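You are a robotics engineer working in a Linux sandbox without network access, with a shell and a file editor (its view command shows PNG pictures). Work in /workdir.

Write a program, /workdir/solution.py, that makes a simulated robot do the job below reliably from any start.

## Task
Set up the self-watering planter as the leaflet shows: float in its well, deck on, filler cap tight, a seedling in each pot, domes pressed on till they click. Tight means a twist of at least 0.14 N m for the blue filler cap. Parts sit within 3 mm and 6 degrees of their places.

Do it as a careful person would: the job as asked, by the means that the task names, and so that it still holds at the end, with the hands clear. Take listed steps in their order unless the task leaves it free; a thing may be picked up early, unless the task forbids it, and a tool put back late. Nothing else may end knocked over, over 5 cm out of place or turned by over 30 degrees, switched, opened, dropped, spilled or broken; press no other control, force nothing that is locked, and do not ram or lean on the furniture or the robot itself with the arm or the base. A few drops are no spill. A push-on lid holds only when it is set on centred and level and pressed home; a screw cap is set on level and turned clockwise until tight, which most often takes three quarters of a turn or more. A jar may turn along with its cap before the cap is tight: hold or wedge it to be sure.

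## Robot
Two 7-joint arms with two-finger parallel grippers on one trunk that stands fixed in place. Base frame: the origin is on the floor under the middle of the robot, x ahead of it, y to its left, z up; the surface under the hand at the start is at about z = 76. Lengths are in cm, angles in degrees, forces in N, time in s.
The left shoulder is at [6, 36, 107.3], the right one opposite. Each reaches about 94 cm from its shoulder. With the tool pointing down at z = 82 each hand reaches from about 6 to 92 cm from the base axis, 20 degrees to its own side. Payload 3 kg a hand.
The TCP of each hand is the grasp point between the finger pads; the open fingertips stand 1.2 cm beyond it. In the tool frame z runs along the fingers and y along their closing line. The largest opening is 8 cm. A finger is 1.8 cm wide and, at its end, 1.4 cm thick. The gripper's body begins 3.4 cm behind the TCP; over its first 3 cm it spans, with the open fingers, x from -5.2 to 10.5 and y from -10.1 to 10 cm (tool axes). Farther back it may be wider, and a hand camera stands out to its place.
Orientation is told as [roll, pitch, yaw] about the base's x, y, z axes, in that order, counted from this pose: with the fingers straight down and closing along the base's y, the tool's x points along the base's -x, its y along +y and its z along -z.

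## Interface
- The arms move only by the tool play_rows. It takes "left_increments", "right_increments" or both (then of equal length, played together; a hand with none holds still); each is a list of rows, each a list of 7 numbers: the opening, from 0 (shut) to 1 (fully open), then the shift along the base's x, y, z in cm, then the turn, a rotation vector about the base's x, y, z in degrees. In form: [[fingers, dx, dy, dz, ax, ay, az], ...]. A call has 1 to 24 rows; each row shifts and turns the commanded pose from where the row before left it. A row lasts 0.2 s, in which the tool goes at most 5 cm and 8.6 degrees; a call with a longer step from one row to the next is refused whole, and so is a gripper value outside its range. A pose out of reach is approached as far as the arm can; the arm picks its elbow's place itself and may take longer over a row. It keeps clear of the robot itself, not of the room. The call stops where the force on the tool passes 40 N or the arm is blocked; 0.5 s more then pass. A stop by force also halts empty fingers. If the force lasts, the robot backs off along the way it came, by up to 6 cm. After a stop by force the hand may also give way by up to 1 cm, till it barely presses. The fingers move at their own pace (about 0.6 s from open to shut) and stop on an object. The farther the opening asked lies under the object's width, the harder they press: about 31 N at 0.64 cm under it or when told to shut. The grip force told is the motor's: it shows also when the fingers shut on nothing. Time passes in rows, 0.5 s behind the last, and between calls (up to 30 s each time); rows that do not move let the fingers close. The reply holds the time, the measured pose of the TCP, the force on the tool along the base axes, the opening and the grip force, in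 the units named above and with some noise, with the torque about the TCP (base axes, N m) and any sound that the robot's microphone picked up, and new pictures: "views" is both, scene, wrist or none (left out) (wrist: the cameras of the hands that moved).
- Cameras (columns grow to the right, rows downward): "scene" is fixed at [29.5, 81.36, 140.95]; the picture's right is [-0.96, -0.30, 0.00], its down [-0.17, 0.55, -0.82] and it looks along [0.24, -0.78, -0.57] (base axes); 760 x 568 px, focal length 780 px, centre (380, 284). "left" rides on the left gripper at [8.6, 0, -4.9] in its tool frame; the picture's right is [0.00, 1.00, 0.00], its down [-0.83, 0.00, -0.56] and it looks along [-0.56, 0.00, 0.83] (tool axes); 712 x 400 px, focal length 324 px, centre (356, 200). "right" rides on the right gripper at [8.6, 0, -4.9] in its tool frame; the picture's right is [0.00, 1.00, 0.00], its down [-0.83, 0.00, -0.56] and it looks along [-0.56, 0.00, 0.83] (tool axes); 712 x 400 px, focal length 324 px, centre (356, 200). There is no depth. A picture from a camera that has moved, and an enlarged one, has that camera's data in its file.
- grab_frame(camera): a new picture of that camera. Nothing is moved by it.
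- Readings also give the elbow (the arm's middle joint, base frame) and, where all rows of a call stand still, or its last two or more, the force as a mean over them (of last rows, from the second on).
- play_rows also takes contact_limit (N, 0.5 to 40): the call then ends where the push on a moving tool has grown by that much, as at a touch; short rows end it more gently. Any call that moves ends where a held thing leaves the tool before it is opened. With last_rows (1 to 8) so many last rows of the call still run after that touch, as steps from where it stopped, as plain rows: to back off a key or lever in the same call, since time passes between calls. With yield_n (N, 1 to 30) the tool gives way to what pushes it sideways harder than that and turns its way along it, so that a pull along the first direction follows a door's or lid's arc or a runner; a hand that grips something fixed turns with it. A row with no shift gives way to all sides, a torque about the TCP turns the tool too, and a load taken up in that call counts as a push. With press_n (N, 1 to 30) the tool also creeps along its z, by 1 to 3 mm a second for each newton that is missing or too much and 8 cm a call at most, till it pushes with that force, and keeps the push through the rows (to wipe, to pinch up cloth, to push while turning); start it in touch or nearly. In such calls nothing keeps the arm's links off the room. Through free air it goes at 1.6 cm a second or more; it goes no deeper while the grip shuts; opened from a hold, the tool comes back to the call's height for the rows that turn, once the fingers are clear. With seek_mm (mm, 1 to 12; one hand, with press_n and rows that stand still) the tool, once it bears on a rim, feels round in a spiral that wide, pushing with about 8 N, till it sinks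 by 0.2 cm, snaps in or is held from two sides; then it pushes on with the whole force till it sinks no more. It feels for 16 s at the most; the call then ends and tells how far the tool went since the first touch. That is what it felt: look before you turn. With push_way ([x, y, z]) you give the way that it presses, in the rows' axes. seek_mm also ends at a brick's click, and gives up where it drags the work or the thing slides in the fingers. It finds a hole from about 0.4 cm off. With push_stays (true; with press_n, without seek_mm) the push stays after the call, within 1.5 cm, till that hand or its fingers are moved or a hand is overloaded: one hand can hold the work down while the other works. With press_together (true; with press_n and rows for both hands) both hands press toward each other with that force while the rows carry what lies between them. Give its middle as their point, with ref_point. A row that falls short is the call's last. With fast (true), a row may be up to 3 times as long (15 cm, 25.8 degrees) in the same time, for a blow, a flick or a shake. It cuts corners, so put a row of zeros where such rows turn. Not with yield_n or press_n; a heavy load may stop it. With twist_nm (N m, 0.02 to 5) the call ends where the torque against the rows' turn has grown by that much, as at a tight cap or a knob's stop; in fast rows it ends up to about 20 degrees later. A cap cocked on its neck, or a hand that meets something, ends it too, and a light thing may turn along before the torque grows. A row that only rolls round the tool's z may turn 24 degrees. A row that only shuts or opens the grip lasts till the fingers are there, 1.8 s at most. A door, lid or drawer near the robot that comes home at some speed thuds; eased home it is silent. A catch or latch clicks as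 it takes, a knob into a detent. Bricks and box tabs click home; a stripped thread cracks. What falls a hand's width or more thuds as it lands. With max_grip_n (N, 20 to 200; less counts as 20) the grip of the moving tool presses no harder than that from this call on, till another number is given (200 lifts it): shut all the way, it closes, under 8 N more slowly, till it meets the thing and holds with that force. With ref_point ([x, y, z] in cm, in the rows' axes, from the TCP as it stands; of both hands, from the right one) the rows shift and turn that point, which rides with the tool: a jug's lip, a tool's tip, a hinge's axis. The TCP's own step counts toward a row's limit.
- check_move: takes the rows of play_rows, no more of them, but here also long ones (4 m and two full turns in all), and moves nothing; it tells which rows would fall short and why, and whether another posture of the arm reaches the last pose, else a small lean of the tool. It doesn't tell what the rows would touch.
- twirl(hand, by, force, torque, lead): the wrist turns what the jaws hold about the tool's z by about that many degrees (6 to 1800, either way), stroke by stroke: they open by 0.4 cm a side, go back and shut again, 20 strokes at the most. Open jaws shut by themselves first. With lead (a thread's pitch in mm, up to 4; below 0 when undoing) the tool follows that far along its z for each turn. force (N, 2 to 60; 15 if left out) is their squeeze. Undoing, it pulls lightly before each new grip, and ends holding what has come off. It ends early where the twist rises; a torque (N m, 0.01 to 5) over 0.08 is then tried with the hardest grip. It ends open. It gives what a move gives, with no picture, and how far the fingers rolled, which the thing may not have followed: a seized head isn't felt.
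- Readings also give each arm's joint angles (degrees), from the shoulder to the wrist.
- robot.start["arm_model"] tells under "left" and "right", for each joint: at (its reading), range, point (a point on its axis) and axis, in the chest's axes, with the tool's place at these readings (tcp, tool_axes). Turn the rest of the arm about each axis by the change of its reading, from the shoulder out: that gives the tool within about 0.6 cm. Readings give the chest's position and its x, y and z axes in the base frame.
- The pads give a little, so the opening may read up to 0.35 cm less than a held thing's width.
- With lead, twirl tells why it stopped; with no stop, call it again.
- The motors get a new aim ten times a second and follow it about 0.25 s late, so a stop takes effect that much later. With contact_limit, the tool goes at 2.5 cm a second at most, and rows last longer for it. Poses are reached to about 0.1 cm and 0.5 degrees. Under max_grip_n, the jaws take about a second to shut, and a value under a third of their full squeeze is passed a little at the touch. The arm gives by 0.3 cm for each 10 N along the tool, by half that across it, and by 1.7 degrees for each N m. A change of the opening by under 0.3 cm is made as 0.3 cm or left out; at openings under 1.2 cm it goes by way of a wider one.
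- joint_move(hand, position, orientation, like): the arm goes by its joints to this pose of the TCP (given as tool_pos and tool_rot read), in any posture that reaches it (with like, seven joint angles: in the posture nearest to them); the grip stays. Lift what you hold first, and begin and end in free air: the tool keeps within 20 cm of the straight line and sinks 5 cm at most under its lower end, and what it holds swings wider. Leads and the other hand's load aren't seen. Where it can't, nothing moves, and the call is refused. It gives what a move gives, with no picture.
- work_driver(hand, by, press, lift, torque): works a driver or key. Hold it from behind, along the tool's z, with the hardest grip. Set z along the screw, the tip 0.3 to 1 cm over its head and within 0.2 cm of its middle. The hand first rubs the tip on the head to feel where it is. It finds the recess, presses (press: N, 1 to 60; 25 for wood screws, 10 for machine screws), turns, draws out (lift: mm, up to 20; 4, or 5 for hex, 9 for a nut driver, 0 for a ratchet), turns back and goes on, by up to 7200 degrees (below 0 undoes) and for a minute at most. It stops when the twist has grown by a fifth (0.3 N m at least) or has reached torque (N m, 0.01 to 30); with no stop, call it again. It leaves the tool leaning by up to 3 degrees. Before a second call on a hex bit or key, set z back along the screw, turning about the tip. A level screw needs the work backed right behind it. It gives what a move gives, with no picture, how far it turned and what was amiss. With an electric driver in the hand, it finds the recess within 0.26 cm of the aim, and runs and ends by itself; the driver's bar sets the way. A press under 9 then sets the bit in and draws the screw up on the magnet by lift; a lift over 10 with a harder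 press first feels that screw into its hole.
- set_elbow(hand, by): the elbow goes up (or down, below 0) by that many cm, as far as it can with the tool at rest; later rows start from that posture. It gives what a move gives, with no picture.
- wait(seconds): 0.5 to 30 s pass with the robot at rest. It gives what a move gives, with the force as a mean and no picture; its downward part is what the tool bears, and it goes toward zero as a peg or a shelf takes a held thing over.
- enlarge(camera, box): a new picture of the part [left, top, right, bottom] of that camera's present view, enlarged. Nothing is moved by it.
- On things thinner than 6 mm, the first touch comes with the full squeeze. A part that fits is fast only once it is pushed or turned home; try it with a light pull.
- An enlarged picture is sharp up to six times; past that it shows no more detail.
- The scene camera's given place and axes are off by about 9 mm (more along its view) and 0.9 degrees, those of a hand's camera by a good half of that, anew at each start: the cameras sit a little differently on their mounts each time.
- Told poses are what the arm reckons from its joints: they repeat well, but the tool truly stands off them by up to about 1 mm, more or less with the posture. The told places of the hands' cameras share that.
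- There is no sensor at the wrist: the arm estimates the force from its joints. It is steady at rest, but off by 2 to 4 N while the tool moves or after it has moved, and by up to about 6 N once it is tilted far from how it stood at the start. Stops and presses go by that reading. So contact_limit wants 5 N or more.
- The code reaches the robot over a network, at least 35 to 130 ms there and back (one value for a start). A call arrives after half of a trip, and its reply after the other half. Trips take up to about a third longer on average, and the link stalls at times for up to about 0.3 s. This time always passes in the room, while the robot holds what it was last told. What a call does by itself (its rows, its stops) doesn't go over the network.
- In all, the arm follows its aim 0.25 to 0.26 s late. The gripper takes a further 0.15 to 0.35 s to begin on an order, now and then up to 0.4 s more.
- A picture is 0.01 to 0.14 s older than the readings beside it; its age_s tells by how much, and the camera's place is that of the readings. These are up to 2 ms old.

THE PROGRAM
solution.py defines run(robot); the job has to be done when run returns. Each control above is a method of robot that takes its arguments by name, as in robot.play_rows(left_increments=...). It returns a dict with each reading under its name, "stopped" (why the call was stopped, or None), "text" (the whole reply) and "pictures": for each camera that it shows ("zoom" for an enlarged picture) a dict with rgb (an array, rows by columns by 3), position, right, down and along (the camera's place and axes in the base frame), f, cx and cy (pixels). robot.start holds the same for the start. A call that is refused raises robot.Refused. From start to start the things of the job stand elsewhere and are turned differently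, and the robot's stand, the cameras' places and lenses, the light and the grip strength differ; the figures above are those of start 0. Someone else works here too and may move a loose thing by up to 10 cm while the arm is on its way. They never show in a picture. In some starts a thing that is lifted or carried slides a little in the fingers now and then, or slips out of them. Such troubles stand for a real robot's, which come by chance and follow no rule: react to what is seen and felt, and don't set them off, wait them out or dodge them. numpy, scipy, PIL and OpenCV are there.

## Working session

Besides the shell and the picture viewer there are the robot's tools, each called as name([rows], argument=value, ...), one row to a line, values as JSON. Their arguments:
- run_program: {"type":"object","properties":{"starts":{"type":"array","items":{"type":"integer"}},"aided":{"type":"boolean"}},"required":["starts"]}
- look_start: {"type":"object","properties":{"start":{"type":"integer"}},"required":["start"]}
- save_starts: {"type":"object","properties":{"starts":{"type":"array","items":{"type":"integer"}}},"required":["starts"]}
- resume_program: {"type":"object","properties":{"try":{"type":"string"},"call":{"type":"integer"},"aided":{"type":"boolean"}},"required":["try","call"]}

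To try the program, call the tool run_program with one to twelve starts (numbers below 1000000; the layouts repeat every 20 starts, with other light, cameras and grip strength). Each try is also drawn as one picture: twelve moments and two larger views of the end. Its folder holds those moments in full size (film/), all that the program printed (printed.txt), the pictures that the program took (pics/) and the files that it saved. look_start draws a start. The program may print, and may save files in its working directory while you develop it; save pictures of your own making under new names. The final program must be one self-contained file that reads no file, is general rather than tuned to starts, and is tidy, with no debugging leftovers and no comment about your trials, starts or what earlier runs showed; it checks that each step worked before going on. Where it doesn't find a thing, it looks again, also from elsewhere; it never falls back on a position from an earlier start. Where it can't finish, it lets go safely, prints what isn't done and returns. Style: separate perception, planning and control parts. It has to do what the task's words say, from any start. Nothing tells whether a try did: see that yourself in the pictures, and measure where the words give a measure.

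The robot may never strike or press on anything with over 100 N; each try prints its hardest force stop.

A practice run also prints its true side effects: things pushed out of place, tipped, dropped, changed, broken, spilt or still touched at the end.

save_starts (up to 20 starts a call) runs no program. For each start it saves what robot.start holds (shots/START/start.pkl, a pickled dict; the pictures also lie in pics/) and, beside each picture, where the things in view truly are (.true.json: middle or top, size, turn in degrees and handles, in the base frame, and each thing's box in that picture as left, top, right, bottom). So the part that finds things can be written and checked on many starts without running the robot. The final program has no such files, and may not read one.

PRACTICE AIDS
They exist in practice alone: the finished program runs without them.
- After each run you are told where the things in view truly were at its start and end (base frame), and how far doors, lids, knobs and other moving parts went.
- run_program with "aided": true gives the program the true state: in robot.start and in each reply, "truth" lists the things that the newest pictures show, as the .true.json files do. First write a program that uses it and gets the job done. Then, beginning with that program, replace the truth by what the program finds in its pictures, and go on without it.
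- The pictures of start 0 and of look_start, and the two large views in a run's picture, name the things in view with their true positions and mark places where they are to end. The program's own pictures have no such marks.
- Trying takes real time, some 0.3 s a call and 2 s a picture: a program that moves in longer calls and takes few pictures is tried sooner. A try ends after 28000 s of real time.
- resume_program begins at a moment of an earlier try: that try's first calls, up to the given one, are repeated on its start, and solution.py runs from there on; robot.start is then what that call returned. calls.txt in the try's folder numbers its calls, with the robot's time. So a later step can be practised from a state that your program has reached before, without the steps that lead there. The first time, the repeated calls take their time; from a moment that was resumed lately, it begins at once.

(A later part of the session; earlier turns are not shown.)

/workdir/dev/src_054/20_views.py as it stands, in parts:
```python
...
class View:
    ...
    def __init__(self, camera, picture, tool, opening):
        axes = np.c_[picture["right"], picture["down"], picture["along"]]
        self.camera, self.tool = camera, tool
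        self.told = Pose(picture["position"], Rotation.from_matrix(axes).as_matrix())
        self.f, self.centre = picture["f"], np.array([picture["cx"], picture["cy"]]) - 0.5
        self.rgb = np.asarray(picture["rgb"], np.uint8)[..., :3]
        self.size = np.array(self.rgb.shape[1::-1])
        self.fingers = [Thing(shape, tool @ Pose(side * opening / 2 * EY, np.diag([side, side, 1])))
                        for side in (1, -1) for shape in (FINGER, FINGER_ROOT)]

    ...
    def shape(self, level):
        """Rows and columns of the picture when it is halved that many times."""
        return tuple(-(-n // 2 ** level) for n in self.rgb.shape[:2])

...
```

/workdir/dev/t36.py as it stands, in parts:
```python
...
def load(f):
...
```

View /workdir/v/a.png

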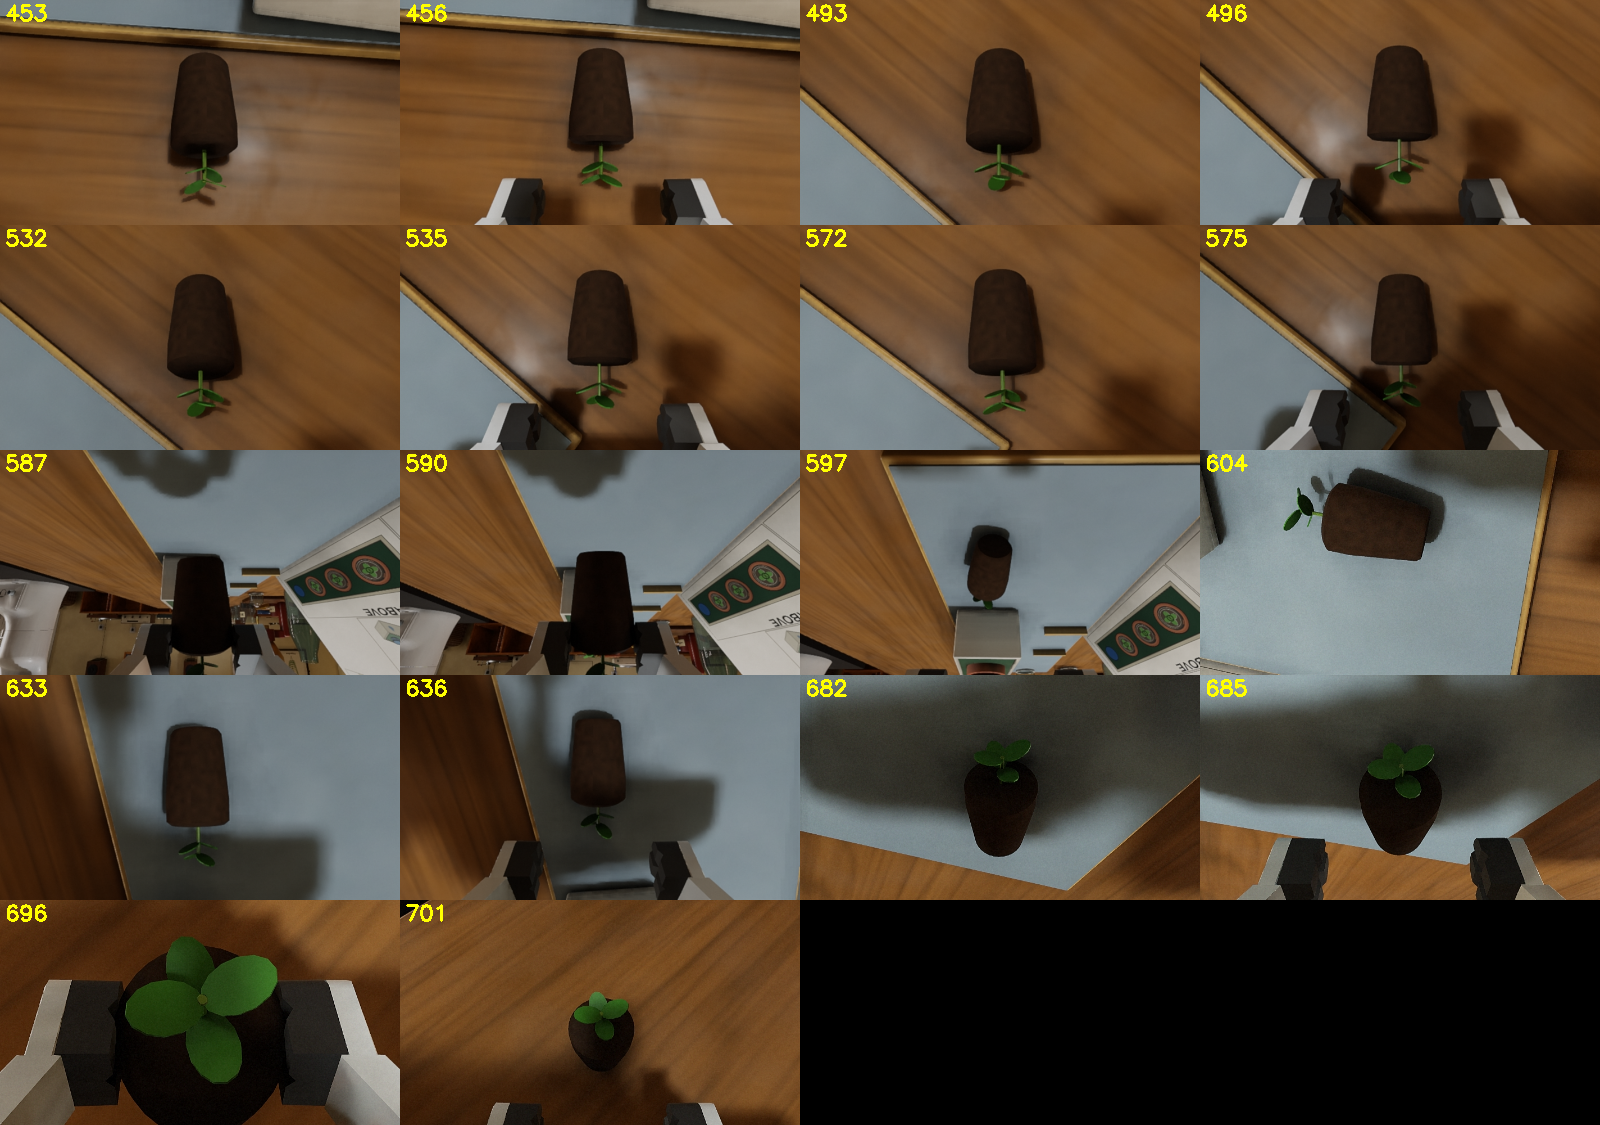

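run_program(starts=[216,217,218,219,220,221,222,223])

```text
start 216: the program ran to its end; ended at 1022 s after 620 calls; force stops 0; side effects: none; picture: runs/055_start216/film.png
truly, at the start (base frame, cm): white planter trough middle [60.8, 2.8, 79.9], turned -127.0 degrees; cork float middle [83.6, -27.0, 78.8], turned -9.0 degrees; green planter deck middle [77.3, 5.0, 79.3], turned -90.0 degrees; small clay pot middle [65.9, 38.0, 78.0], turned 4.0 degrees; basil seedling plug middle [56.4, 24.0, 77.6], turned -112.0 degrees; small clay pot middle [72.7, 27.8, 79.1], turned -86.0 degrees; basil seedling plug middle [69.6, 21.2, 80.4], turned 0.0 degrees; small clay pot middle [77.1, 38.7, 78.0], turned 1.0 degrees; basil seedling plug middle [78.7, 24.0, 80.4], turned -90.0 degrees; clear dome middle [54.7, -21.5, 78.3], turned 165.0 degrees; clear dome middle [78.1, -17.6, 79.4], turned -115.0 degrees; clear dome middle [86.5, -16.4, 78.3], turned 99.0 degrees; blue filler cap middle [67.0, -13.8, 77.8], turned -90.0 degrees; coffee pot middle [72.0, -36.3, 80.5], turned 90.0 degrees; soda stand head middle [98.0, -3.0, 114.5], slid to 0.0 (shut 0.0, open 15.0); soda bottle middle [97.0, -16.0, 85.7], turned 90.0 degrees
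truly, at the end (base frame, cm): white planter trough middle [66.2, 3.8, 80.0], turned -93.0 degrees; green planter deck middle [66.2, 3.8, 83.4], turned -93.0 degrees; small clay pot middle [66.3, 6.1, 81.9], turned 99.0 degrees; basil seedling plug middle [66.0, -0.1, 83.6], turned 15.0 degrees; small clay pot middle [66.6, 12.6, 81.9], turned -86.0 degrees; basil seedling plug middle [66.5, 12.6, 83.6], turned -31.0 degrees; small clay pot middle [66.0, -0.1, 81.9], turned 60.0 degrees; basil seedling plug middle [66.2, 6.1, 83.6], turned -81.0 degrees; clear dome middle [66.0, -0.1, 86.3], turned -63.0 degrees; clear dome middle [66.6, 12.6, 86.3], turned -130.0 degrees; clear dome middle [66.3, 6.1, 86.3], turned 145.0 degrees; blue filler cap middle [65.6, -6.6, 84.1], turned -149.0 degrees
truly, parts that move: soda stand head slides from 0 (shut) to 150 (open) mm: 0 at the start, 0 to 0 on the way, 0 at the end; coffee mill crank turns from 0 (shut) to 360 (open) degrees: 0 at the start, 0 to 0 on the way, 0 at the end; lighter trigger slides from 0 (shut) to 3 (open) mm: -0 at the start, -0 to -0 on the way, -0 at the end
The planter is set up.

start 217: the program ran to its end; ended at 861 s after 513 calls; force stops 0; side effects: none; picture: runs/055_start217/film.png
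truly, at the start (base frame, cm): white planter trough middle [51.3, 0.0, 80.0], turned -90.0 degrees; cork float middle [73.6, -2.7, 78.8], turned 111.0 degrees; green planter deck middle [62.3, 0.0, 79.3], turned -90.0 degrees; small clay pot middle [43.2, 30.7, 78.0], turned 70.0 degrees; basil seedling plug middle [50.5, 19.9, 80.4], turned -96.0 degrees; small clay pot middle [56.8, 28.4, 79.1], turned 33.0 degrees; basil seedling plug middle [56.5, 19.0, 80.4], turned -90.0 degrees; small clay pot middle [63.7, 26.2, 79.1], turned -90.0 degrees; basil seedling plug middle [63.7, 19.0, 80.4], turned -90.0 degrees; clear dome middle [49.3, -26.2, 79.4], turned -90.0 degrees; clear dome middle [66.4, -32.5, 78.3], turned -177.0 degrees; clear dome middle [68.5, -21.2, 78.9], turned -132.0 degrees; blue filler cap middle [59.3, -26.5, 77.8], turned 101.0 degrees; planter leaflet middle [76.4, 20.6, 89.3], turned -90.0 degrees; potting work board middle [56.5, 0.0, 77.1], turned -90.0 degrees; coffee pot middle [57.0, -41.3, 80.5], turned 90.0 degrees
truly, at the end (base frame, cm): white planter trough middle [51.4, 0.0, 80.0], turned -90.0 degrees; green planter deck middle [51.4, 0.0, 83.4], turned -90.0 degrees; small clay pot middle [51.3, -4.1, 81.9], turned -154.0 degrees; basil seedling plug middle [51.3, -4.0, 83.6], turned -97.0 degrees; small clay pot middle [51.4, 8.8, 81.9], turned 93.0 degrees; basil seedling plug middle [51.3, 2.4, 83.6], turned -105.0 degrees; small clay pot middle [51.4, 2.4, 81.9], turned -135.0 degrees; basil seedling plug middle [51.3, 8.8, 83.6], turned -90.0 degrees; clear dome middle [51.4, 8.8, 86.3], turned -89.0 degrees; clear dome middle [51.4, 2.4, 86.3], turned 169.0 degrees; clear dome middle [51.3, -4.1, 86.3], turned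 -72.0 degrees; blue filler cap middle [51.4, -10.4, 84.1], turned 87.0 degrees; lighter trigger middle [51.5, 65.6, 78.8], slid to -0.0 (shut 0.0, open 0.3); coffee pot middle [57.0, -41.3, 80.5], turned 90.0 degrees; candle lighter middle [51.3, 64.1, 77.2], turned -100.0 degrees; candle snuffer middle [57.7, 61.3, 78.2], turned -92.0 degrees
truly, parts that move: lighter trigger slides from 0 (shut) to 3 (open) mm: -0 at the start, -0 to -0 on the way, -0 at the end; soda stand head slides from 0 (shut) to 150 (open) mm: 0 at the start, 0 to 0 on the way, 0 at the end; soda siphon stand gas button slides from 0 (shut) to 6 (open) mm: -0 at the start, -0 to -0 on the way, -0 at the end; coffee mill crank turns from 0 (shut) to 360 (open) degrees: 0 at the start, 0 to 0 on the way, 0 at the end
The planter is set up.

start 218: the program ran to its end; ended at 815 s after 515 calls; force stops 0; side effects: none; picture: runs/055_start218/film.png
truly, at the start (base frame, cm): white planter trough middle [66.3, 0.0, 80.0], turned -90.0 degrees; cork float middle [83.2, -31.1, 78.8], turned 111.0 degrees; green planter deck middle [77.3, 0.0, 79.3], turned -90.0 degrees; small clay pot middle [63.8, 29.6, 79.1], turned -168.0 degrees; basil seedling plug middle [56.9, 21.9, 77.6], turned -89.0 degrees; small clay pot middle [72.8, 25.9, 79.1], turned -91.0 degrees; basil seedling plug middle [71.5, 19.0, 80.4], turned -90.0 degrees; small clay pot middle [78.7, 26.2, 79.1], turned -90.0 degrees; basil seedling plug middle [78.7, 19.0, 80.4], turned -90.0 degrees; clear dome middle [65.1, -21.0, 79.4], turned -5.0 degrees; clear dome middle [74.0, -19.7, 79.4], turned 94.0 degrees; clear dome middle [83.3, -23.9, 79.0], turned -148.0 degrees; blue filler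 cap middle [86.0, -17.8, 76.7], turned 176.0 degrees; coffee pot middle [72.0, -41.3, 80.5], turned 90.0 degrees; potting work board middle [71.5, 0.0, 77.1], turned -90.0 degrees
truly, at the end (base frame, cm): white planter trough middle [66.4, 0.0, 80.0], turned -90.0 degrees; green planter deck middle [66.4, 0.1, 83.4], turned -90.0 degrees; small clay pot middle [66.4, 8.9, 81.9], turned -166.0 degrees; basil seedling plug middle [66.3, -3.9, 83.6], turned 129.0 degrees; small clay pot middle [66.4, 2.4, 81.9], turned -90.0 degrees; basil seedling plug middle [66.3, 8.9, 83.6], turned -105.0 degrees; small clay pot middle [66.4, -4.0, 81.9], turned -119.0 degrees; basil seedling plug middle [66.2, 2.4, 83.6], turned -74.0 degrees; clear dome middle [66.4, 8.9, 86.3], turned -36.0 degrees; clear dome middle [66.4, 2.4, 86.3], turned 125.0 degrees; clear dome middle [66.4, -4.0, 86.3], turned -75.0 degrees; blue filler cap middle [66.4, -10.3, 84.1], turned 162.0 degrees
truly, parts that move: lighter trigger slides from 0 (shut) to 3 (open) mm: -0 at the start, -0 to -0 on the way, -0 at the end; soda stand head slides from 0 (shut) to 150 (open) mm: 0 at the start, 0 to 0 on the way, 0 at the end; coffee mill crank turns from 0 (shut) to 360 (open) degrees: 0 at the start, 0 to 0 on the way, 0 at the end
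The planter is set up.

start 219: the program ran to its end; ended at 848 s after 516 calls; force stops 0; side effects: none; picture: runs/055_start219/film.png
truly, at the start (base frame, cm): white planter trough middle [64.6, 3.3, 80.0], turned 86.0 degrees; cork float middle [80.2, -10.9, 79.9], turned 28.0 degrees; green planter deck middle [77.3, 10.0, 79.3], turned -90.0 degrees; small clay pot middle [69.8, 22.6, 79.1], turned -104.0 degrees; basil seedling plug middle [63.0, 28.1, 80.4], turned -146.0 degrees; small clay pot middle [71.5, 36.2, 79.1], turned -90.0 degrees; basil seedling plug middle [64.0, 46.1, 77.6], turned 178.0 degrees; small clay pot middle [78.7, 36.2, 79.1], turned -90.0 degrees; basil seedling plug middle [70.3, 29.2, 80.4], turned 45.0 degrees; clear dome middle [64.3, -16.2, 79.4], turned -90.0 degrees; clear dome middle [71.5, -16.2, 79.4], turned -90.0 degrees; clear dome middle [86.9, -12.3, 78.3], turned 175.0 degrees; blue filler cap middle [85.3, -2.9, 76.7], turned 62.0 degrees; coffee pot middle [72.0, -31.3, 80.5], turned 90.0 degrees; coffee mill middle [95.3, -34.0, 87.8], turned -90.0 degrees; soda bottle middle [97.0, -11.0, 85.7], turned 90.0 degrees
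truly, at the end (base frame, cm): white planter trough middle [64.6, 3.4, 80.0], turned 86.0 degrees; green planter deck middle [64.6, 3.5, 83.4], turned 87.0 degrees; small clay pot middle [64.8, 7.5, 81.9], turned -74.0 degrees; basil seedling plug middle [64.3, 1.1, 83.6], turned -146.0 degrees; small clay pot middle [64.4, 1.1, 81.9], turned -105.0 degrees; basil seedling plug middle [64.6, 7.4, 83.6], turned -91.0 degrees; small clay pot middle [64.1, -5.3, 81.9], turned -88.0 degrees; basil seedling plug middle [64.1, -5.4, 83.6], turned 45.0 degrees; clear dome middle [64.1, -5.3, 86.3], turned -46.0 degrees; clear dome middle [64.4, 1.1, 86.3], turned -178.0 degrees; clear dome middle [64.8, 7.5, 86.3], turned 98.0 degrees; blue filler cap middle [65.2, 13.9, 84.1], turned -177.0 degrees
truly, parts that move: soda stand head slides from 0 (shut) to 150 (open) mm: 0 at the start, 0 to 0 on the way, 0 at the end; coffee mill crank turns from 0 (shut) to 360 (open) degrees: 0 at the start, 0 to 0 on the way, 0 at the end
The planter is set up.

start 220: the program ran to its end; ended at 1031 s after 598 calls; force stops 0; side effects: none; picture: runs/055_start220/film.png
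truly, at the start (base frame, cm): white planter trough middle [51.3, 5.0, 80.0], turned -90.0 degrees; cork float middle [71.0, -14.3, 78.8], turned -167.0 degrees; green planter deck middle [62.3, 5.0, 79.3], turned -90.0 degrees; small clay pot middle [48.1, 32.7, 79.1], turned -141.0 degrees; basil seedling plug middle [48.1, 22.5, 80.4], turned -80.0 degrees; small clay pot middle [55.4, 33.2, 79.1], turned -166.0 degrees; basil seedling plug middle [56.5, 24.0, 80.4], turned -90.0 degrees; small clay pot middle [63.7, 31.2, 79.1], turned -90.0 degrees; basil seedling plug middle [62.3, 25.2, 80.4], turned 123.0 degrees; clear dome middle [49.3, -21.2, 79.4], turned -90.0 degrees; clear dome middle [63.6, -13.0, 79.4], turned 180.0 degrees; clear dome middle [56.2, -14.0, 79.4], turned 150.0 degrees; blue filler cap middle [70.7, -23.1, 76.7], turned -70.0 degrees; soda bottle middle [82.0, -16.0, 85.7], turned 90.0 degrees; planter leaflet middle [76.4, 25.6, 89.3], turned -90.0 degrees; coffee pot middle [57.0, -36.3, 80.5], turned 90.0 degrees
truly, at the end (base frame, cm): white planter trough middle [51.4, 4.9, 80.0], turned -90.0 degrees; green planter deck middle [51.3, 4.9, 83.4], turned -90.0 degrees; small clay pot middle [51.2, 0.8, 81.9], turned 167.0 degrees; basil seedling plug middle [51.2, 0.8, 83.6], turned -76.0 degrees; small clay pot middle [51.2, 13.6, 81.9], turned 133.0 degrees; basil seedling plug middle [51.1, 13.6, 83.6], turned -106.0 degrees; small clay pot middle [51.3, 7.2, 81.9], turned -62.0 degrees; basil seedling plug middle [51.2, 7.2, 83.6], turned 121.0 degrees; clear dome middle [51.2, 13.6, 86.3], turned -90.0 degrees; clear dome middle [51.2, 0.8, 86.3], turned -138.0 degrees; clear dome middle [51.3, 7.2, 86.3], turned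 135.0 degrees; blue filler cap middle [51.3, -5.5, 84.1], turned -70.0 degrees; lighter trigger middle [51.5, 70.6, 78.8], slid to -0.0 (shut 0.0, open 0.3); music box lid middle [56.8, -73.0, 84.0], turned to -0.0 degrees (shut 0.0, open 100.0); coffee pot middle [57.0, -36.3, 80.5], turned 90.0 degrees; candle snuffer middle [57.7, 66.3, 78.2], turned -92.0 degrees
truly, parts that move: music box lid turns from 0 (shut) to 100 (open) degrees: -0 at the start, -0 to -0 on the way, -0 at the end; soda stand head slides from 0 (shut) to 150 (open) mm: 0 at the start, 0 to 0 on the way, 0 at the end; coffee mill crank turns from 0 (shut) to 360 (open) degrees: 0 at the start, 0 to 0 on the way, 0 at the end; soda siphon stand gas button slides from 0 (shut) to 6 (open) mm: -0 at the start, -0 to -0 on the way, -0 at the end; lighter trigger slides from 0 (shut) to 3 (open) mm: -0 at the start, -0 to -0 on the way, -0 at the end
To put pot 1 in: the pot slipped out of the fingers.
The planter is set up.

start 221: the program ran to its end; ended at 837 s after 491 calls; force stops 0; side effects: none; picture: runs/055_start221/film.png
truly, at the start (base frame, cm): white planter trough middle [51.3, -10.0, 80.0], turned -90.0 degrees; cork float middle [72.0, -14.1, 78.8], turned 16.0 degrees; green planter deck middle [62.3, -10.0, 79.3], turned -90.0 degrees; small clay pot middle [47.6, 16.7, 79.1], turned -144.0 degrees; basil seedling plug middle [49.3, 9.0, 80.4], turned -90.0 degrees; small clay pot middle [56.0, 19.7, 79.1], turned -81.0 degrees; basil seedling plug middle [54.7, 9.3, 80.4], turned 149.0 degrees; small clay pot middle [63.7, 16.2, 79.1], turned -90.0 degrees; basil seedling plug middle [63.7, 9.0, 80.4], turned -90.0 degrees; clear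 dome middle [44.8, -29.5, 79.0], turned -100.0 degrees; clear dome middle [70.2, -33.4, 78.3], turned -105.0 degrees; clear dome middle [60.2, -35.4, 79.4], turned -23.0 degrees; blue filler cap middle [53.4, -36.4, 77.8], turned 23.0 degrees; planter leaflet middle [76.4, 10.6, 89.3], turned -90.0 degrees; soda stand head middle [83.0, -18.0, 114.5], slid to 0.0 (shut 0.0, open 15.0); coffee pot middle [57.0, -51.3, 80.5], turned 90.0 degrees
truly, at the end (base frame, cm): white planter trough middle [51.4, -10.1, 80.0], turned -90.0 degrees; green planter deck middle [51.4, -10.1, 83.4], turned -90.0 degrees; small clay pot middle [51.5, -1.4, 81.9], turned -129.0 degrees; basil seedling plug middle [51.3, -14.3, 83.6], turned -90.0 degrees; small clay pot middle [51.4, -7.9, 81.9], turned -68.0 degrees; basil seedling plug middle [51.4, -8.0, 83.6], turned 134.0 degrees; small clay pot middle [51.4, -14.2, 81.9], turned -135.0 degrees; basil seedling plug middle [51.4, -1.4, 83.6], turned -90.0 degrees; clear dome middle [51.5, -1.4, 86.3], turned -101.0 degrees; clear dome middle [51.4, -14.2, 86.3], turned -75.0 degrees; clear dome middle [51.4, -7.9, 86.3], turned 7.0 degrees; blue filler cap middle [51.3, -20.5, 84.1], turned 24.0 degrees; lighter trigger middle [51.6, 55.5, 78.8], slid to -0.0 (shut 0.0, open 0.3); candle lighter middle [51.3, 54.1, 77.2], turned -100.0 degrees; coffee pot middle [57.0, -51.3, 80.5], turned 90.0 degrees; candle snuffer middle [57.7, 51.3, 78.2], turned -92.0 degrees
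truly, parts that move: soda stand head slides from 0 (shut) to 150 (open) mm: 0 at the start, 0 to 0 on the way, 0 at the end; lighter trigger slides from 0 (shut) to 3 (open) mm: -0 at the start, -0 to -0 on the way, -0 at the end; coffee mill crank turns from 0 (shut) to 360 (open) degrees: 0 at the start, 0 to 0 on the way, 0 at the end; soda siphon stand gas button slides from 0 (shut) to 6 (open) mm: -0 at the start, -0 to -0 on the way, -0 at the end
The planter is set up.

start 222: the program ran to its end; ended at 885 s after 542 calls; force stops 0; side effects: none; picture: runs/055_start222/film.png
truly, at the start (base frame, cm): white planter trough middle [66.3, 0.0, 80.0], turned -90.0 degrees; cork float middle [72.1, -26.2, 79.9], turned 17.0 degrees; green planter deck middle [77.3, 0.0, 79.3], turned -90.0 degrees; small clay pot middle [58.3, 29.3, 78.0], turned -90.0 degrees; basil seedling plug middle [63.3, 21.3, 80.4], turned -100.0 degrees; small clay pot middle [69.0, 32.7, 78.0], turned -34.0 degrees; basil seedling plug middle [71.8, 17.7, 80.4], turned 101.0 degrees; small clay pot middle [78.7, 26.2, 79.1], turned -90.0 degrees; basil seedling plug middle [78.7, 19.0, 80.4], turned -90.0 degrees; clear dome middle [61.9, -24.2, 79.4], turned 2.0 degrees; clear dome middle [84.2, -19.2, 78.3], turned -140.0 degrees; clear dome middle [87.2, -7.7, 78.3], turned 97.0 degrees; blue filler cap middle [69.1, -17.0, 77.8], turned 162.0 degrees; coffee pot middle [72.0, -41.3, 80.5], turned 90.0 degrees; planter leaflet middle [91.4, 20.6, 89.3], turned -90.0 degrees; soda stand head middle [98.0, -8.0, 114.5], slid to 0.0 (shut 0.0, open 15.0)
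truly, at the end (base frame, cm): white planter trough middle [66.3, 0.0, 80.0], turned -90.0 degrees; green planter deck middle [66.3, 0.0, 83.4], turned -90.0 degrees; small clay pot middle [66.3, -4.1, 81.9], turned 49.0 degrees; basil seedling plug middle [66.2, 2.4, 83.6], turned -85.0 degrees; small clay pot middle [66.2, 2.4, 81.9], turned 156.0 degrees; basil seedling plug middle [66.2, -4.1, 83.6], turned 86.0 degrees; small clay pot middle [66.3, 8.7, 81.9], turned -88.0 degrees; basil seedling plug middle [66.2, 8.7, 83.6], turned -90.0 degrees; clear dome middle [66.3, 8.7, 86.3], turned 34.0 degrees; clear dome middle [66.2, 2.4, 86.3], turned -96.0 degrees; clear dome middle [66.3, -4.1, 86.3], turned -156.0 degrees; blue filler cap middle [66.3, -10.4, 84.1], turned -122.0 degrees; lighter trigger middle [66.5, 65.6, 78.8], slid to -0.0 (shut 0.0, open 0.3)
truly, parts that move: soda stand head slides from 0 (shut) to 150 (open) mm: 0 at the start, 0 to 0 on the way, 0 at the end; lighter trigger slides from 0 (shut) to 3 (open) mm: -0 at the start, -0 to -0 on the way, -0 at the end; coffee mill crank turns from 0 (shut) to 360 (open) degrees: 0 at the start, 0 to 0 on the way, 0 at the end
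The planter is set up.

start 223: the program ran to its end; ended at 807 s after 492 calls; force stops 0; side effects: none; picture: runs/055_start223/film.png
truly, at the start (base frame, cm): white planter trough middle [56.1, -10.3, 80.0], turned -90.0 degrees; cork float middle [74.8, -14.1, 78.8], turned 162.0 degrees; green planter deck middle [67.1, -10.2, 79.3], turned -90.0 degrees; small clay pot middle [53.2, 18.3, 79.1], turned -19.0 degrees; basil seedling plug middle [54.0, 8.7, 80.4], turned -90.0 degrees; small clay pot middle [61.1, 16.0, 79.1], turned -90.0 degrees; basil seedling plug middle [61.2, 8.8, 80.4], turned -90.0 degrees; small clay pot middle [68.3, 16.0, 79.1], turned -90.0 degrees; basil seedling plug middle [68.4, 8.8, 80.4], turned -90.0 degrees; clear dome middle [56.1, -32.5, 79.4], turned -23.0 degrees; clear dome middle [64.6, -31.8, 79.4], turned -121.0 degrees; clear dome middle [73.9, -33.8, 78.9], turned -160.0 degrees; blue filler cap middle [73.8, -22.3, 76.7], turned 101.0 degrees; planter leaflet middle [81.4, 10.6, 89.3], turned -90.0 degrees; potting work board middle [61.3, -10.2, 77.1], turned -90.0 degrees; coffee pot middle [62.0, -51.3, 80.5], turned 90.0 degrees
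truly, at the end (base frame, cm): white planter trough middle [56.1, -10.3, 80.0], turned -90.0 degrees; green planter deck middle [56.2, -10.2, 83.4], turned -90.0 degrees; small clay pot middle [56.1, -1.5, 81.9], turned -4.0 degrees; basil seedling plug middle [56.1, -14.2, 83.6], turned -90.0 degrees; small clay pot middle [56.0, -7.8, 81.9], turned -90.0 degrees; basil seedling plug middle [56.1, -7.7, 83.6], turned -73.0 degrees; small clay pot middle [56.2, -14.3, 81.9], turned -75.0 degrees; basil seedling plug middle [56.0, -1.4, 83.6], turned -90.0 degrees; clear dome middle [56.1, -1.5, 86.3], turned -52.0 degrees; clear dome middle [56.0, -7.8, 86.3], turned -78.0 degrees; clear dome middle [56.2, -14.3, 86.3], turned -116.0 degrees; blue filler cap middle [56.2, -20.6, 84.1], turned 100.0 degrees; lighter trigger middle [56.5, 55.6, 78.8], slid to -0.0 (shut 0.0, open 0.3); candle lighter middle [56.3, 54.1, 77.2], turned -100.0 degrees; coffee pot middle [62.0, -51.3, 80.5], turned 90.0 degrees; candle snuffer middle [62.7, 51.3, 78.2], turned -92.0 degrees
truly, parts that move: lighter trigger slides from 0 (shut) to 3 (open) mm: -0 at the start, -0 to -0 on the way, -0 at the end; soda stand head slides from 0 (shut) to 150 (open) mm: 0 at the start, 0 to 0 on the way, 0 at the end; coffee mill crank turns from 0 (shut) to 360 (open) degrees: 0 at the start, 0 to 0 on the way, 0 at the end; soda siphon stand gas button slides from 0 (shut) to 6 (open) mm: -0 at the start, -0 to -0 on the way, -0 at the end
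The planter is set up.
```

run_program(starts=[224,225,226,227])

```text
start 224: the program ran to its end; ended at 1039 s after 621 calls; force stops 0; side effects: none; picture: runs/056_start224/film.png
truly, at the start (base frame, cm): white planter trough middle [52.4, 0.7, 80.0], turned 90.0 degrees; cork float middle [62.6, -29.9, 79.9], turned -48.0 degrees; green planter deck middle [67.3, 0.0, 79.3], turned -90.0 degrees; small clay pot middle [51.7, 33.7, 78.0], turned -156.0 degrees; basil seedling plug middle [45.7, 23.5, 77.6], turned 68.0 degrees; small clay pot middle [58.7, 34.3, 78.0], turned -4.0 degrees; basil seedling plug middle [63.3, 16.6, 80.4], turned 178.0 degrees; small clay pot middle [68.7, 26.2, 79.1], turned -90.0 degrees; basil seedling plug middle [61.5, 24.9, 80.4], turned -11.0 degrees; clear dome middle [49.6, -27.3, 79.0], turned 34.0 degrees; clear dome middle [76.0, -30.5, 78.3], turned -135.0 degrees; clear dome middle [75.8, -12.6, 78.3], turned 56.0 degrees; blue filler cap middle [72.1, -20.1, 77.6], turned 126.0 degrees; planter leaflet middle [81.4, 20.6, 89.3], turned -90.0 degrees; potting work board middle [61.5, 0.0, 77.1], turned -90.0 degrees; soda stand head middle [88.0, -8.0, 114.5], slid to 0.0 (shut 0.0, open 15.0)
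truly, at the end (base frame, cm): white planter trough middle [55.5, 0.8, 80.0], turned 90.0 degrees; green planter deck middle [55.4, 0.8, 83.4], turned 90.0 degrees; small clay pot middle [55.4, -1.5, 81.9], turned 115.0 degrees; basil seedling plug middle [55.4, 4.9, 83.6], turned 135.0 degrees; small clay pot middle [55.4, 4.8, 81.9], turned 44.0 degrees; basil seedling plug middle [55.1, -8.0, 83.6], turned -179.0 degrees; small clay pot middle [55.2, -7.9, 81.9], turned -89.0 degrees; basil seedling plug middle [55.3, -1.5, 83.6], turned -11.0 degrees; clear dome middle [55.2, -7.9, 86.3], turned 18.0 degrees; clear dome middle [55.4, 4.8, 86.3], turned 119.0 degrees; clear dome middle [55.4, -1.5, 86.3], turned 11.0 degrees; blue filler cap middle [55.5, 11.2, 84.1], turned -77.0 degrees; lighter trigger middle [56.5, 65.6, 78.8], slid to -0.0 (shut 0.0, open 0.3); candle lighter middle [56.3, 64.1, 77.2], turned -100.0 degrees; coffee pot middle [62.0, -41.3, 80.5], turned 90.0 degrees; candle snuffer middle [62.7, 61.3, 78.2], turned -92.0 degrees
truly, parts that move: soda stand head slides from 0 (shut) to 150 (open) mm: 0 at the start, 0 to 0 on the way, 0 at the end; soda siphon stand gas button slides from 0 (shut) to 6 (open) mm: -0 at the start, -0 to -0 on the way, -0 at the end; lighter trigger slides from 0 (shut) to 3 (open) mm: -0 at the start, -0 to -0 on the way, -0 at the end; coffee mill crank turns from 0 (shut) to 360 (open) degrees: 0 at the start, 0 to 0 on the way, 0 at the end
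To press dome 1 on: the dome lies otherwise than planned for.
The planter is set up.

start 225: the program ran to its end; ended at 888 s after 537 calls; force stops 0; side effects: none; picture: runs/056_start225/film.png
truly, at the start (base frame, cm): white planter trough middle [61.3, 10.0, 80.0], turned -90.0 degrees; cork float middle [80.6, -6.2, 78.8], turned 119.0 degrees; green planter deck middle [72.3, 10.0, 79.3], turned -90.0 degrees; small clay pot middle [52.7, 31.7, 78.0], turned -82.0 degrees; basil seedling plug middle [60.4, 26.6, 80.4], turned -96.0 degrees; small clay pot middle [66.5, 36.2, 79.1], turned -90.0 degrees; basil seedling plug middle [66.9, 30.6, 80.4], turned 11.0 degrees; small clay pot middle [73.7, 36.2, 79.1], turned -90.0 degrees; basil seedling plug middle [73.7, 29.0, 80.4], turned -90.0 degrees; clear dome middle [54.7, -20.6, 78.9], turned -110.0 degrees; clear dome middle [67.0, -12.1, 79.4], turned -10.0 degrees; clear dome middle [73.4, -6.8, 79.4], turned -85.0 degrees; blue filler cap middle [78.5, 2.0, 76.7], turned 92.0 degrees; potting work board middle [66.5, 10.0, 77.1], turned -90.0 degrees; coffee pot middle [67.0, -31.3, 80.5], turned 90.0 degrees; planter leaflet middle [86.4, 30.6, 89.3], turned -90.0 degrees
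truly, at the end (base frame, cm): white planter trough middle [61.3, 10.0, 80.0], turned -90.0 degrees; green planter deck middle [61.3, 9.9, 83.4], turned -90.0 degrees; small clay pot middle [61.3, 5.9, 81.9], turned 2.0 degrees; basil seedling plug middle [61.2, 6.0, 83.6], turned -42.0 degrees; small clay pot middle [61.4, 18.8, 81.9], turned -45.0 degrees; basil seedling plug middle [61.4, 12.3, 83.6], turned -3.0 degrees; small clay pot middle [61.4, 12.3, 81.9], turned -134.0 degrees; basil seedling plug middle [61.4, 18.8, 83.6], turned -89.0 degrees; clear dome middle [61.3, 5.9, 86.3], turned -172.0 degrees; clear dome middle [61.4, 12.3, 86.3], turned 50.0 degrees; clear dome middle [61.4, 18.8, 86.3], turned -101.0 degrees; blue filler cap middle [61.3, -0.5, 84.1], turned -118.0 degrees; music box lid middle [66.8, -68.0, 84.0], turned to -0.0 degrees (shut 0.0, open 100.0)
truly, parts that move: soda stand head slides from 0 (shut) to 150 (open) mm: 0 at the start, 0 to 0 on the way, 0 at the end; soda siphon stand gas button slides from 0 (shut) to 6 (open) mm: -0 at the start, -0 to -0 on the way, -0 at the end; music box lid turns from 0 (shut) to 100 (open) degrees: -0 at the start, -0 to -0 on the way, -0 at the end; coffee mill crank turns from 0 (shut) to 360 (open) degrees: 0 at the start, 0 to 0 on the way, 0 at the end
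To put the deck on: the deck slipped out of the fingers.
The planter is set up.

start 226: the program ran to its end; ended at 990 s after 596 calls; force stops 0; side effects: none; picture: runs/056_start226/film.png
truly, at the start (base frame, cm): white planter trough middle [49.1, -5.2, 80.0], turned 93.0 degrees; cork float middle [68.9, -19.3, 78.8], turned 64.0 degrees; green planter deck middle [62.3, -5.0, 79.3], turned -90.0 degrees; small clay pot middle [49.3, 21.2, 79.1], turned -90.0 degrees; basil seedling plug middle [41.0, 13.5, 77.6], turned -91.0 degrees; small clay pot middle [56.5, 21.2, 79.1], turned -90.0 degrees; basil seedling plug middle [56.5, 14.0, 80.4], turned -90.0 degrees; small clay pot middle [63.7, 21.2, 79.1], turned -90.0 degrees; basil seedling plug middle [63.7, 14.0, 80.4], turned -90.0 degrees; clear dome middle [51.1, -28.7, 79.4], turned 20.0 degrees; clear dome middle [59.4, -24.9, 79.4], turned 92.0 degrees; clear dome middle [67.2, -33.8, 79.0], turned -176.0 degrees; blue filler cap middle [68.8, -26.4, 76.7], turned 106.0 degrees; soda stand head middle [83.0, -13.0, 114.5], slid to 0.0 (shut 0.0, open 15.0); planter leaflet middle [76.4, 15.6, 89.3], turned -90.0 degrees; potting work board middle [56.5, -5.0, 77.1], turned -90.0 degrees
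truly, at the end (base frame, cm): white planter trough middle [49.1, -5.1, 80.0], turned 93.0 degrees; green planter deck middle [49.2, -5.1, 83.4], turned 94.0 degrees; small clay pot middle [49.7, -13.8, 81.9], turned -90.0 degrees; basil seedling plug middle [49.0, -1.0, 83.6], turned 104.0 degrees; small clay pot middle [49.3, -7.5, 81.9], turned -85.0 degrees; basil seedling plug middle [49.7, -13.9, 83.6], turned -90.0 degrees; small clay pot middle [49.0, -1.1, 81.9], turned -119.0 degrees; basil seedling plug middle [49.2, -7.4, 83.6], turned -90.0 degrees; clear dome middle [49.7, -13.8, 86.3], turned -41.0 degrees; clear dome middle [49.3, -7.5, 86.3], turned 123.0 degrees; clear dome middle [49.0, -1.1, 86.3], turned 77.0 degrees; blue filler cap middle [48.5, 5.3, 84.1], turned 106.0 degrees; coffee pot middle [57.0, -46.3, 80.5], turned 90.0 degrees; candle snuffer middle [57.7, 56.3, 78.2], turned -92.0 degrees; music box lid middle [56.8, -83.0, 84.0], turned to -0.0 degrees (shut 0.0, open 100.0)
truly, parts that move: soda stand head slides from 0 (shut) to 150 (open) mm: 0 at the start, 0 to 0 on the way, 0 at the end; lighter trigger slides from 0 (shut) to 3 (open) mm: -0 at the start, -0 to -0 on the way, -0 at the end; soda siphon stand gas button slides from 0 (shut) to 6 (open) mm: -0 at the start, -0 to -0 on the way, -0 at the end; coffee mill crank turns from 0 (shut) to 360 (open) degrees: 0 at the start, 0 to 0 on the way, 0 at the end; music box lid turns from 0 (shut) to 100 (open) degrees: -0 at the start, -0 to -0 on the way, -0 at the end
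To put the deck on: the deck slipped out of the fingers.
To put seedling 3 in: the seedling slipped out of the fingers.
The planter is set up.

start 227: the program ran to its end; ended at 843 s after 489 calls; force stops 0; side effects: none; picture: runs/056_start227/film.png
truly, at the start (base frame, cm): white planter trough middle [51.3, 10.0, 80.0], turned -90.0 degrees; cork float middle [53.8, -9.8, 79.9], turned 79.0 degrees; green planter deck middle [62.3, 10.0, 79.3], turned -90.0 degrees; small clay pot middle [46.7, 37.8, 79.1], turned 87.0 degrees; basil seedling plug middle [49.3, 29.0, 80.4], turned -90.0 degrees; small clay pot middle [56.5, 36.2, 79.1], turned -90.0 degrees; basil seedling plug middle [56.5, 29.0, 80.4], turned -90.0 degrees; small clay pot middle [63.7, 36.2, 79.1], turned -90.0 degrees; basil seedling plug middle [63.7, 29.0, 80.4], turned -90.0 degrees; clear dome middle [47.2, -21.8, 78.9], turned 78.0 degrees; clear dome middle [61.0, -14.5, 79.4], turned -62.0 degrees; clear dome middle [69.8, -17.4, 78.3], turned 169.0 degrees; blue filler cap middle [68.6, -7.1, 76.7], turned 160.0 degrees; coffee pot middle [57.0, -31.3, 80.5], turned 90.0 degrees; planter leaflet middle [76.4, 30.6, 89.3], turned -90.0 degrees; soda bottle middle [82.0, -11.0, 85.7], turned 90.0 degrees
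truly, at the end (base frame, cm): white planter trough middle [51.4, 10.0, 80.0], turned -90.0 degrees; green planter deck middle [51.3, 10.0, 83.4], turned -90.0 degrees; small clay pot middle [51.2, 18.7, 81.9], turned 102.0 degrees; basil seedling plug middle [51.1, 12.4, 83.6], turned -91.0 degrees; small clay pot middle [51.2, 12.4, 81.9], turned -92.0 degrees; basil seedling plug middle [51.2, 18.7, 83.6], turned -90.0 degrees; small clay pot middle [51.2, 5.9, 81.9], turned -121.0 degrees; basil seedling plug middle [51.1, 5.8, 83.6], turned -78.0 degrees; clear dome middle [51.2, 12.4, 86.3], turned 48.0 degrees; clear dome middle [51.2, 18.7, 86.3], turned -63.0 degrees; clear dome middle [51.2, 5.9, 86.3], turned -103.0 degrees; blue filler cap middle [51.3, -0.4, 84.1], turned 161.0 degrees; music box lid middle [56.8, -68.0, 84.0], turned to -0.0 degrees (shut 0.0, open 100.0); music box middle [57.0, -68.0, 79.7], turned -90.0 degrees; music box crank middle [58.0, -70.7, 80.0], turned to 0.0 degrees (shut 0.0, open 360.0); candle snuffer middle [57.7, 71.3, 78.2], turned -92.0 degrees
truly, parts that move: soda stand head slides from 0 (shut) to 150 (open) mm: 0 at the start, 0 to 0 on the way, 0 at the end; coffee mill crank turns from 0 (shut) to 360 (open) degrees: 0 at the start, 0 to 0 on the way, 0 at the end; soda siphon stand gas button slides from 0 (shut) to 6 (open) mm: -0 at the start, -0 to -0 on the way, -0 at the end; lighter trigger slides from 0 (shut) to 3 (open) mm: -0 at the start, -0 to -0 on the way, -0 at the end; music box lid turns from 0 (shut) to 100 (open) degrees: -0 at the start, -0 to -0 on the way, -0 at the end; music box crank turns from 0 (shut) to 360 (open) degrees: 0 at the start, 0 to 0 on the way, 0 at the end
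The planter is set up.
```

```bash
cd /workdir && md5sum solution.py runs/05[456]_start*/solution.py | awk '{print $1}' | sort | uniq -c && python - <<'EOF'
import glob,cv2,numpy as np
ims=[]
for d in sorted(glob.glob('/workdir/runs/05[456]_start*')):
    f=max(glob.glob(d+'/pics/*.png'),key=lambda s:int(s.split('/')[-1].split('_')[0]))
    im=cv2.resize(cv2.imread(f)[:,96:616],(390,300));cv2.putText(im,d[-3:],(5,22),0,.7,(0,255,255),2);ims.append(im)
while len(ims)%5: ims.append(ims[0]*0)
cv2.imwrite('/workdir/v/ends_final.png',np.vstack([np.hstack(ims[i:i+5]) for i in range(0,len(ims),5)]))
EOF
sed -n 1,20p solution.py; grep -n -i "start [0-9]\|trial\|debug\|earlier\|todo\|pickle\|imwrite" solution.py; grep -n "print(" solution.py
```

```text
     21 e5158ab379f14da8931bc1a20a53637a
"""Set up the self-watering planter: float, deck, filler cap, pots, seedlings, domes.

Parts of this file, in order: geometry, part models, perception, planning, control, the job.
Lengths are in cm, angles in degrees, forces in N, all in the robot's base frame unless said otherwise.
"""
import itertools
import re
from collections import OrderedDict
from contextlib import contextmanager
from functools import partial

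import cv2
import numpy as np
from scipy import ndimage
from scipy.linalg import block_diag
from scipy.spatial.transform import Rotation

# ======================================================================================================
# Geometry
# ======================================================================================================
2438:        print("Not done: " + "; ".join(name for name, _ in steps) + "." if steps else "The planter is set up.")
2451:                print(f"To {name}: {trouble}.")
```

View /workdir/v/ends_final.png

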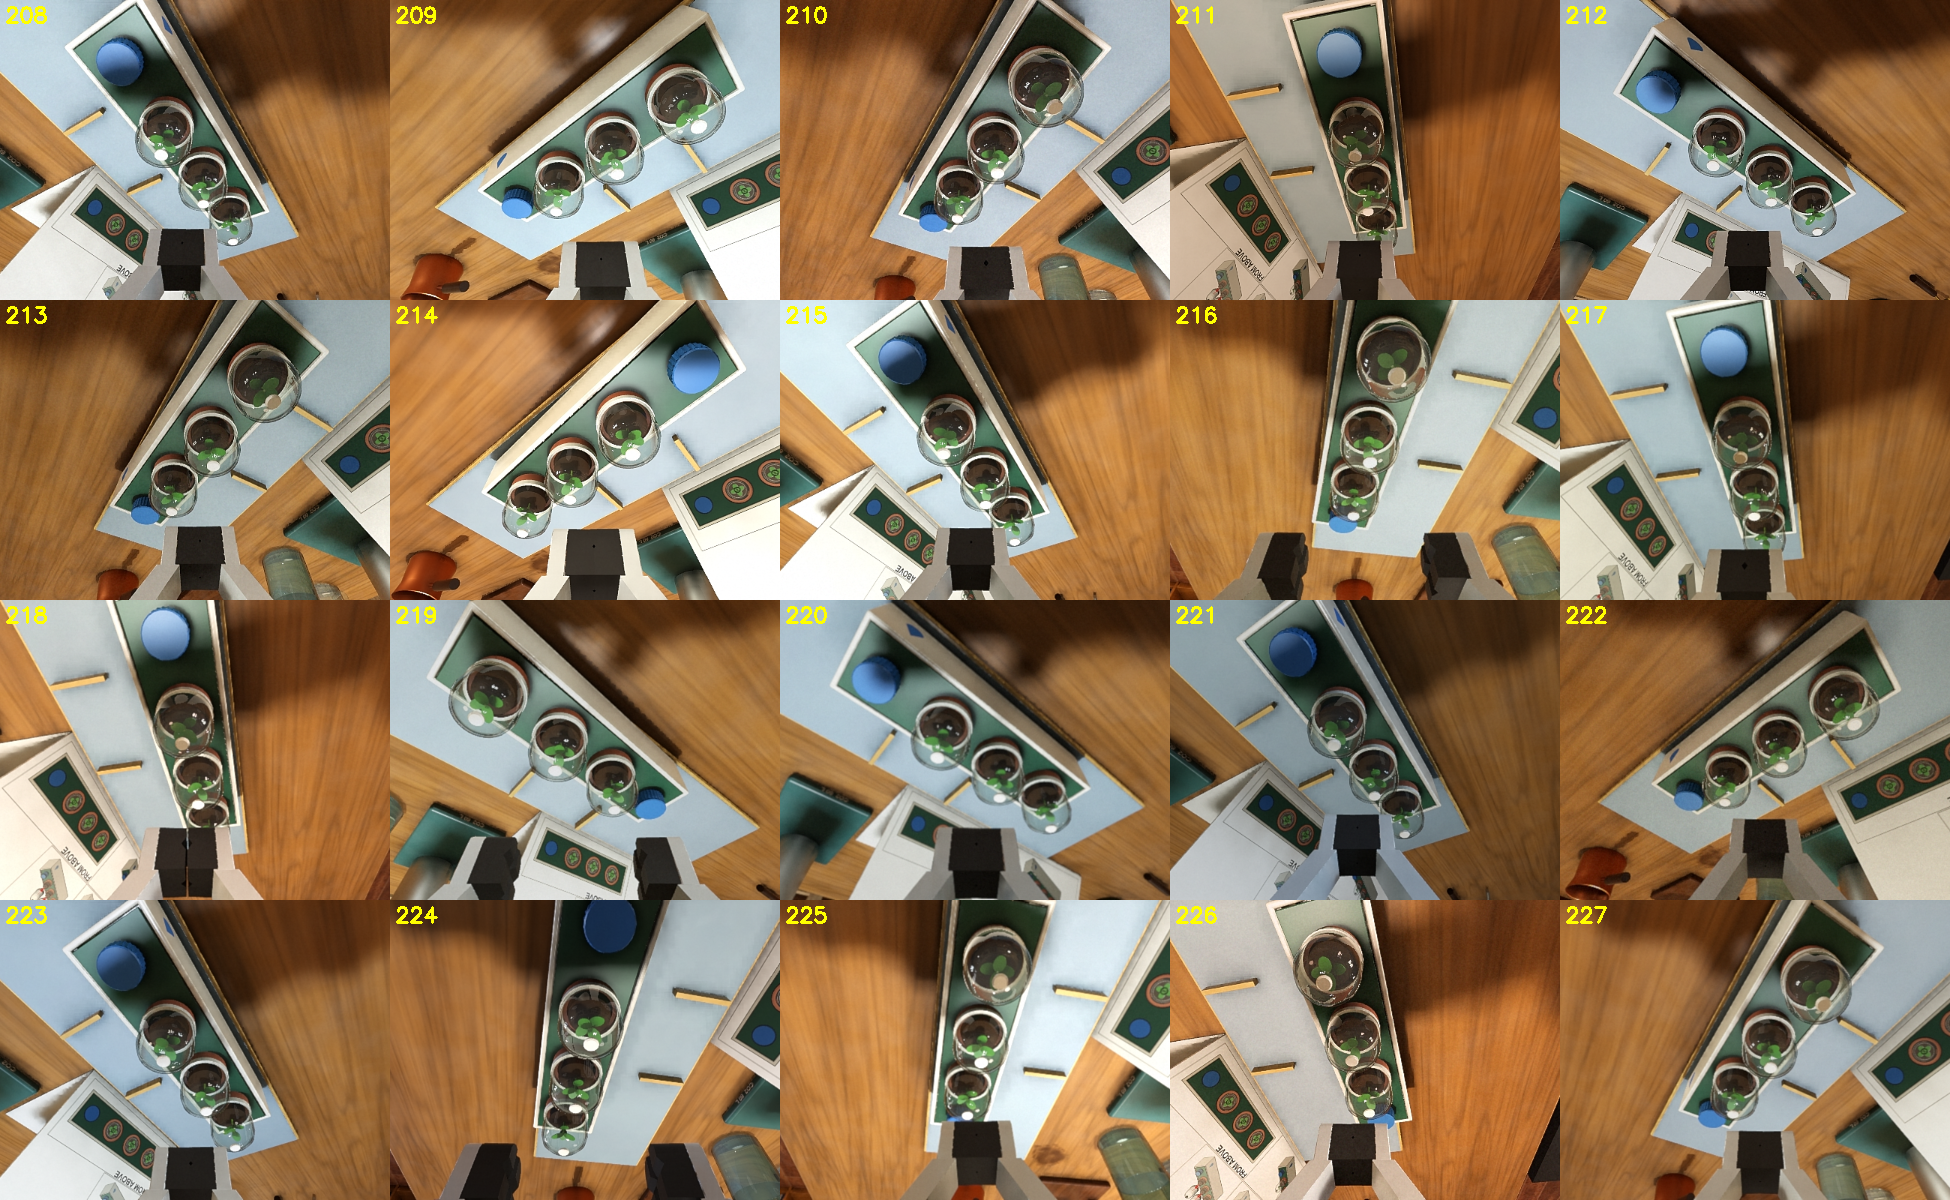

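```bash
cd /workdir && python - <<'EOF'
import glob,cv2,json,numpy as np
cap={208:(61.4,-.4),209:(55.2,-11.9),210:(66.4,-20.8),211:(61.3,-15.4),212:(64.9,-5.5),213:(55.1,-22.3),214:(49.9,4.7),215:(61.4,-20.4),216:(65.6,-6.6),217:(51.4,-10.4),218:(66.4,-10.3),219:(65.2,13.9),220:(51.3,-5.5),221:(51.3,-20.5),222:(66.3,-10.4),223:(56.2,-20.6),224:(55.5,11.2),225:(61.3,-.5),226:(48.5,5.3),227:(51.3,-.4)}
ims=[]
for d in sorted(glob.glob('/workdir/runs/05[456]_start*')):
    s=int(d[-3:]);best=np.zeros((260,260,3),np.uint8);bn=-1
    for f in sorted(glob.glob(d+'/pics/*.png'),key=lambda s:int(s.split('/')[-1].split('_')[0])):
        j=json.load(open(f[:-3]+'json'));v=np.array([*cap[s],83.1])-j['position'];z=v@j['along']
        if z<3 or 'scene' in f: continue
        k=j['f']/z;u,w=j['cx']+k*(v@j['right']),j['cy']+k*(v@j['down']);im=cv2.imread(f)
        if not(0<u<im.shape[1] and 0<w<im.shape[0]): continue
        c=cv2.getRectSubPix(im,(int(k)+2,)*2,(u,w)).astype(float)
        if ((c[...,2]>2.2*c[...,1])&(c[...,2]>2.2*c[...,0])&(c[...,2]>45)).mean()>.05:
            best=cv2.resize(cv2.getRectSubPix(im,(int(9*k),)*2,(u,w)),(260,260));bn=f.split('/')[-1][:3]
    cv2.putText(best,f'{s} p{bn}',(5,22),0,.7,(0,255,255),2);ims.append(best)
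cv2.imwrite('/workdir/v/floats_final.png',np.vstack([np.hstack(ims[i:i+5]) for i in range(0,20,5)]))
EOF
```

```text
(no output)
```

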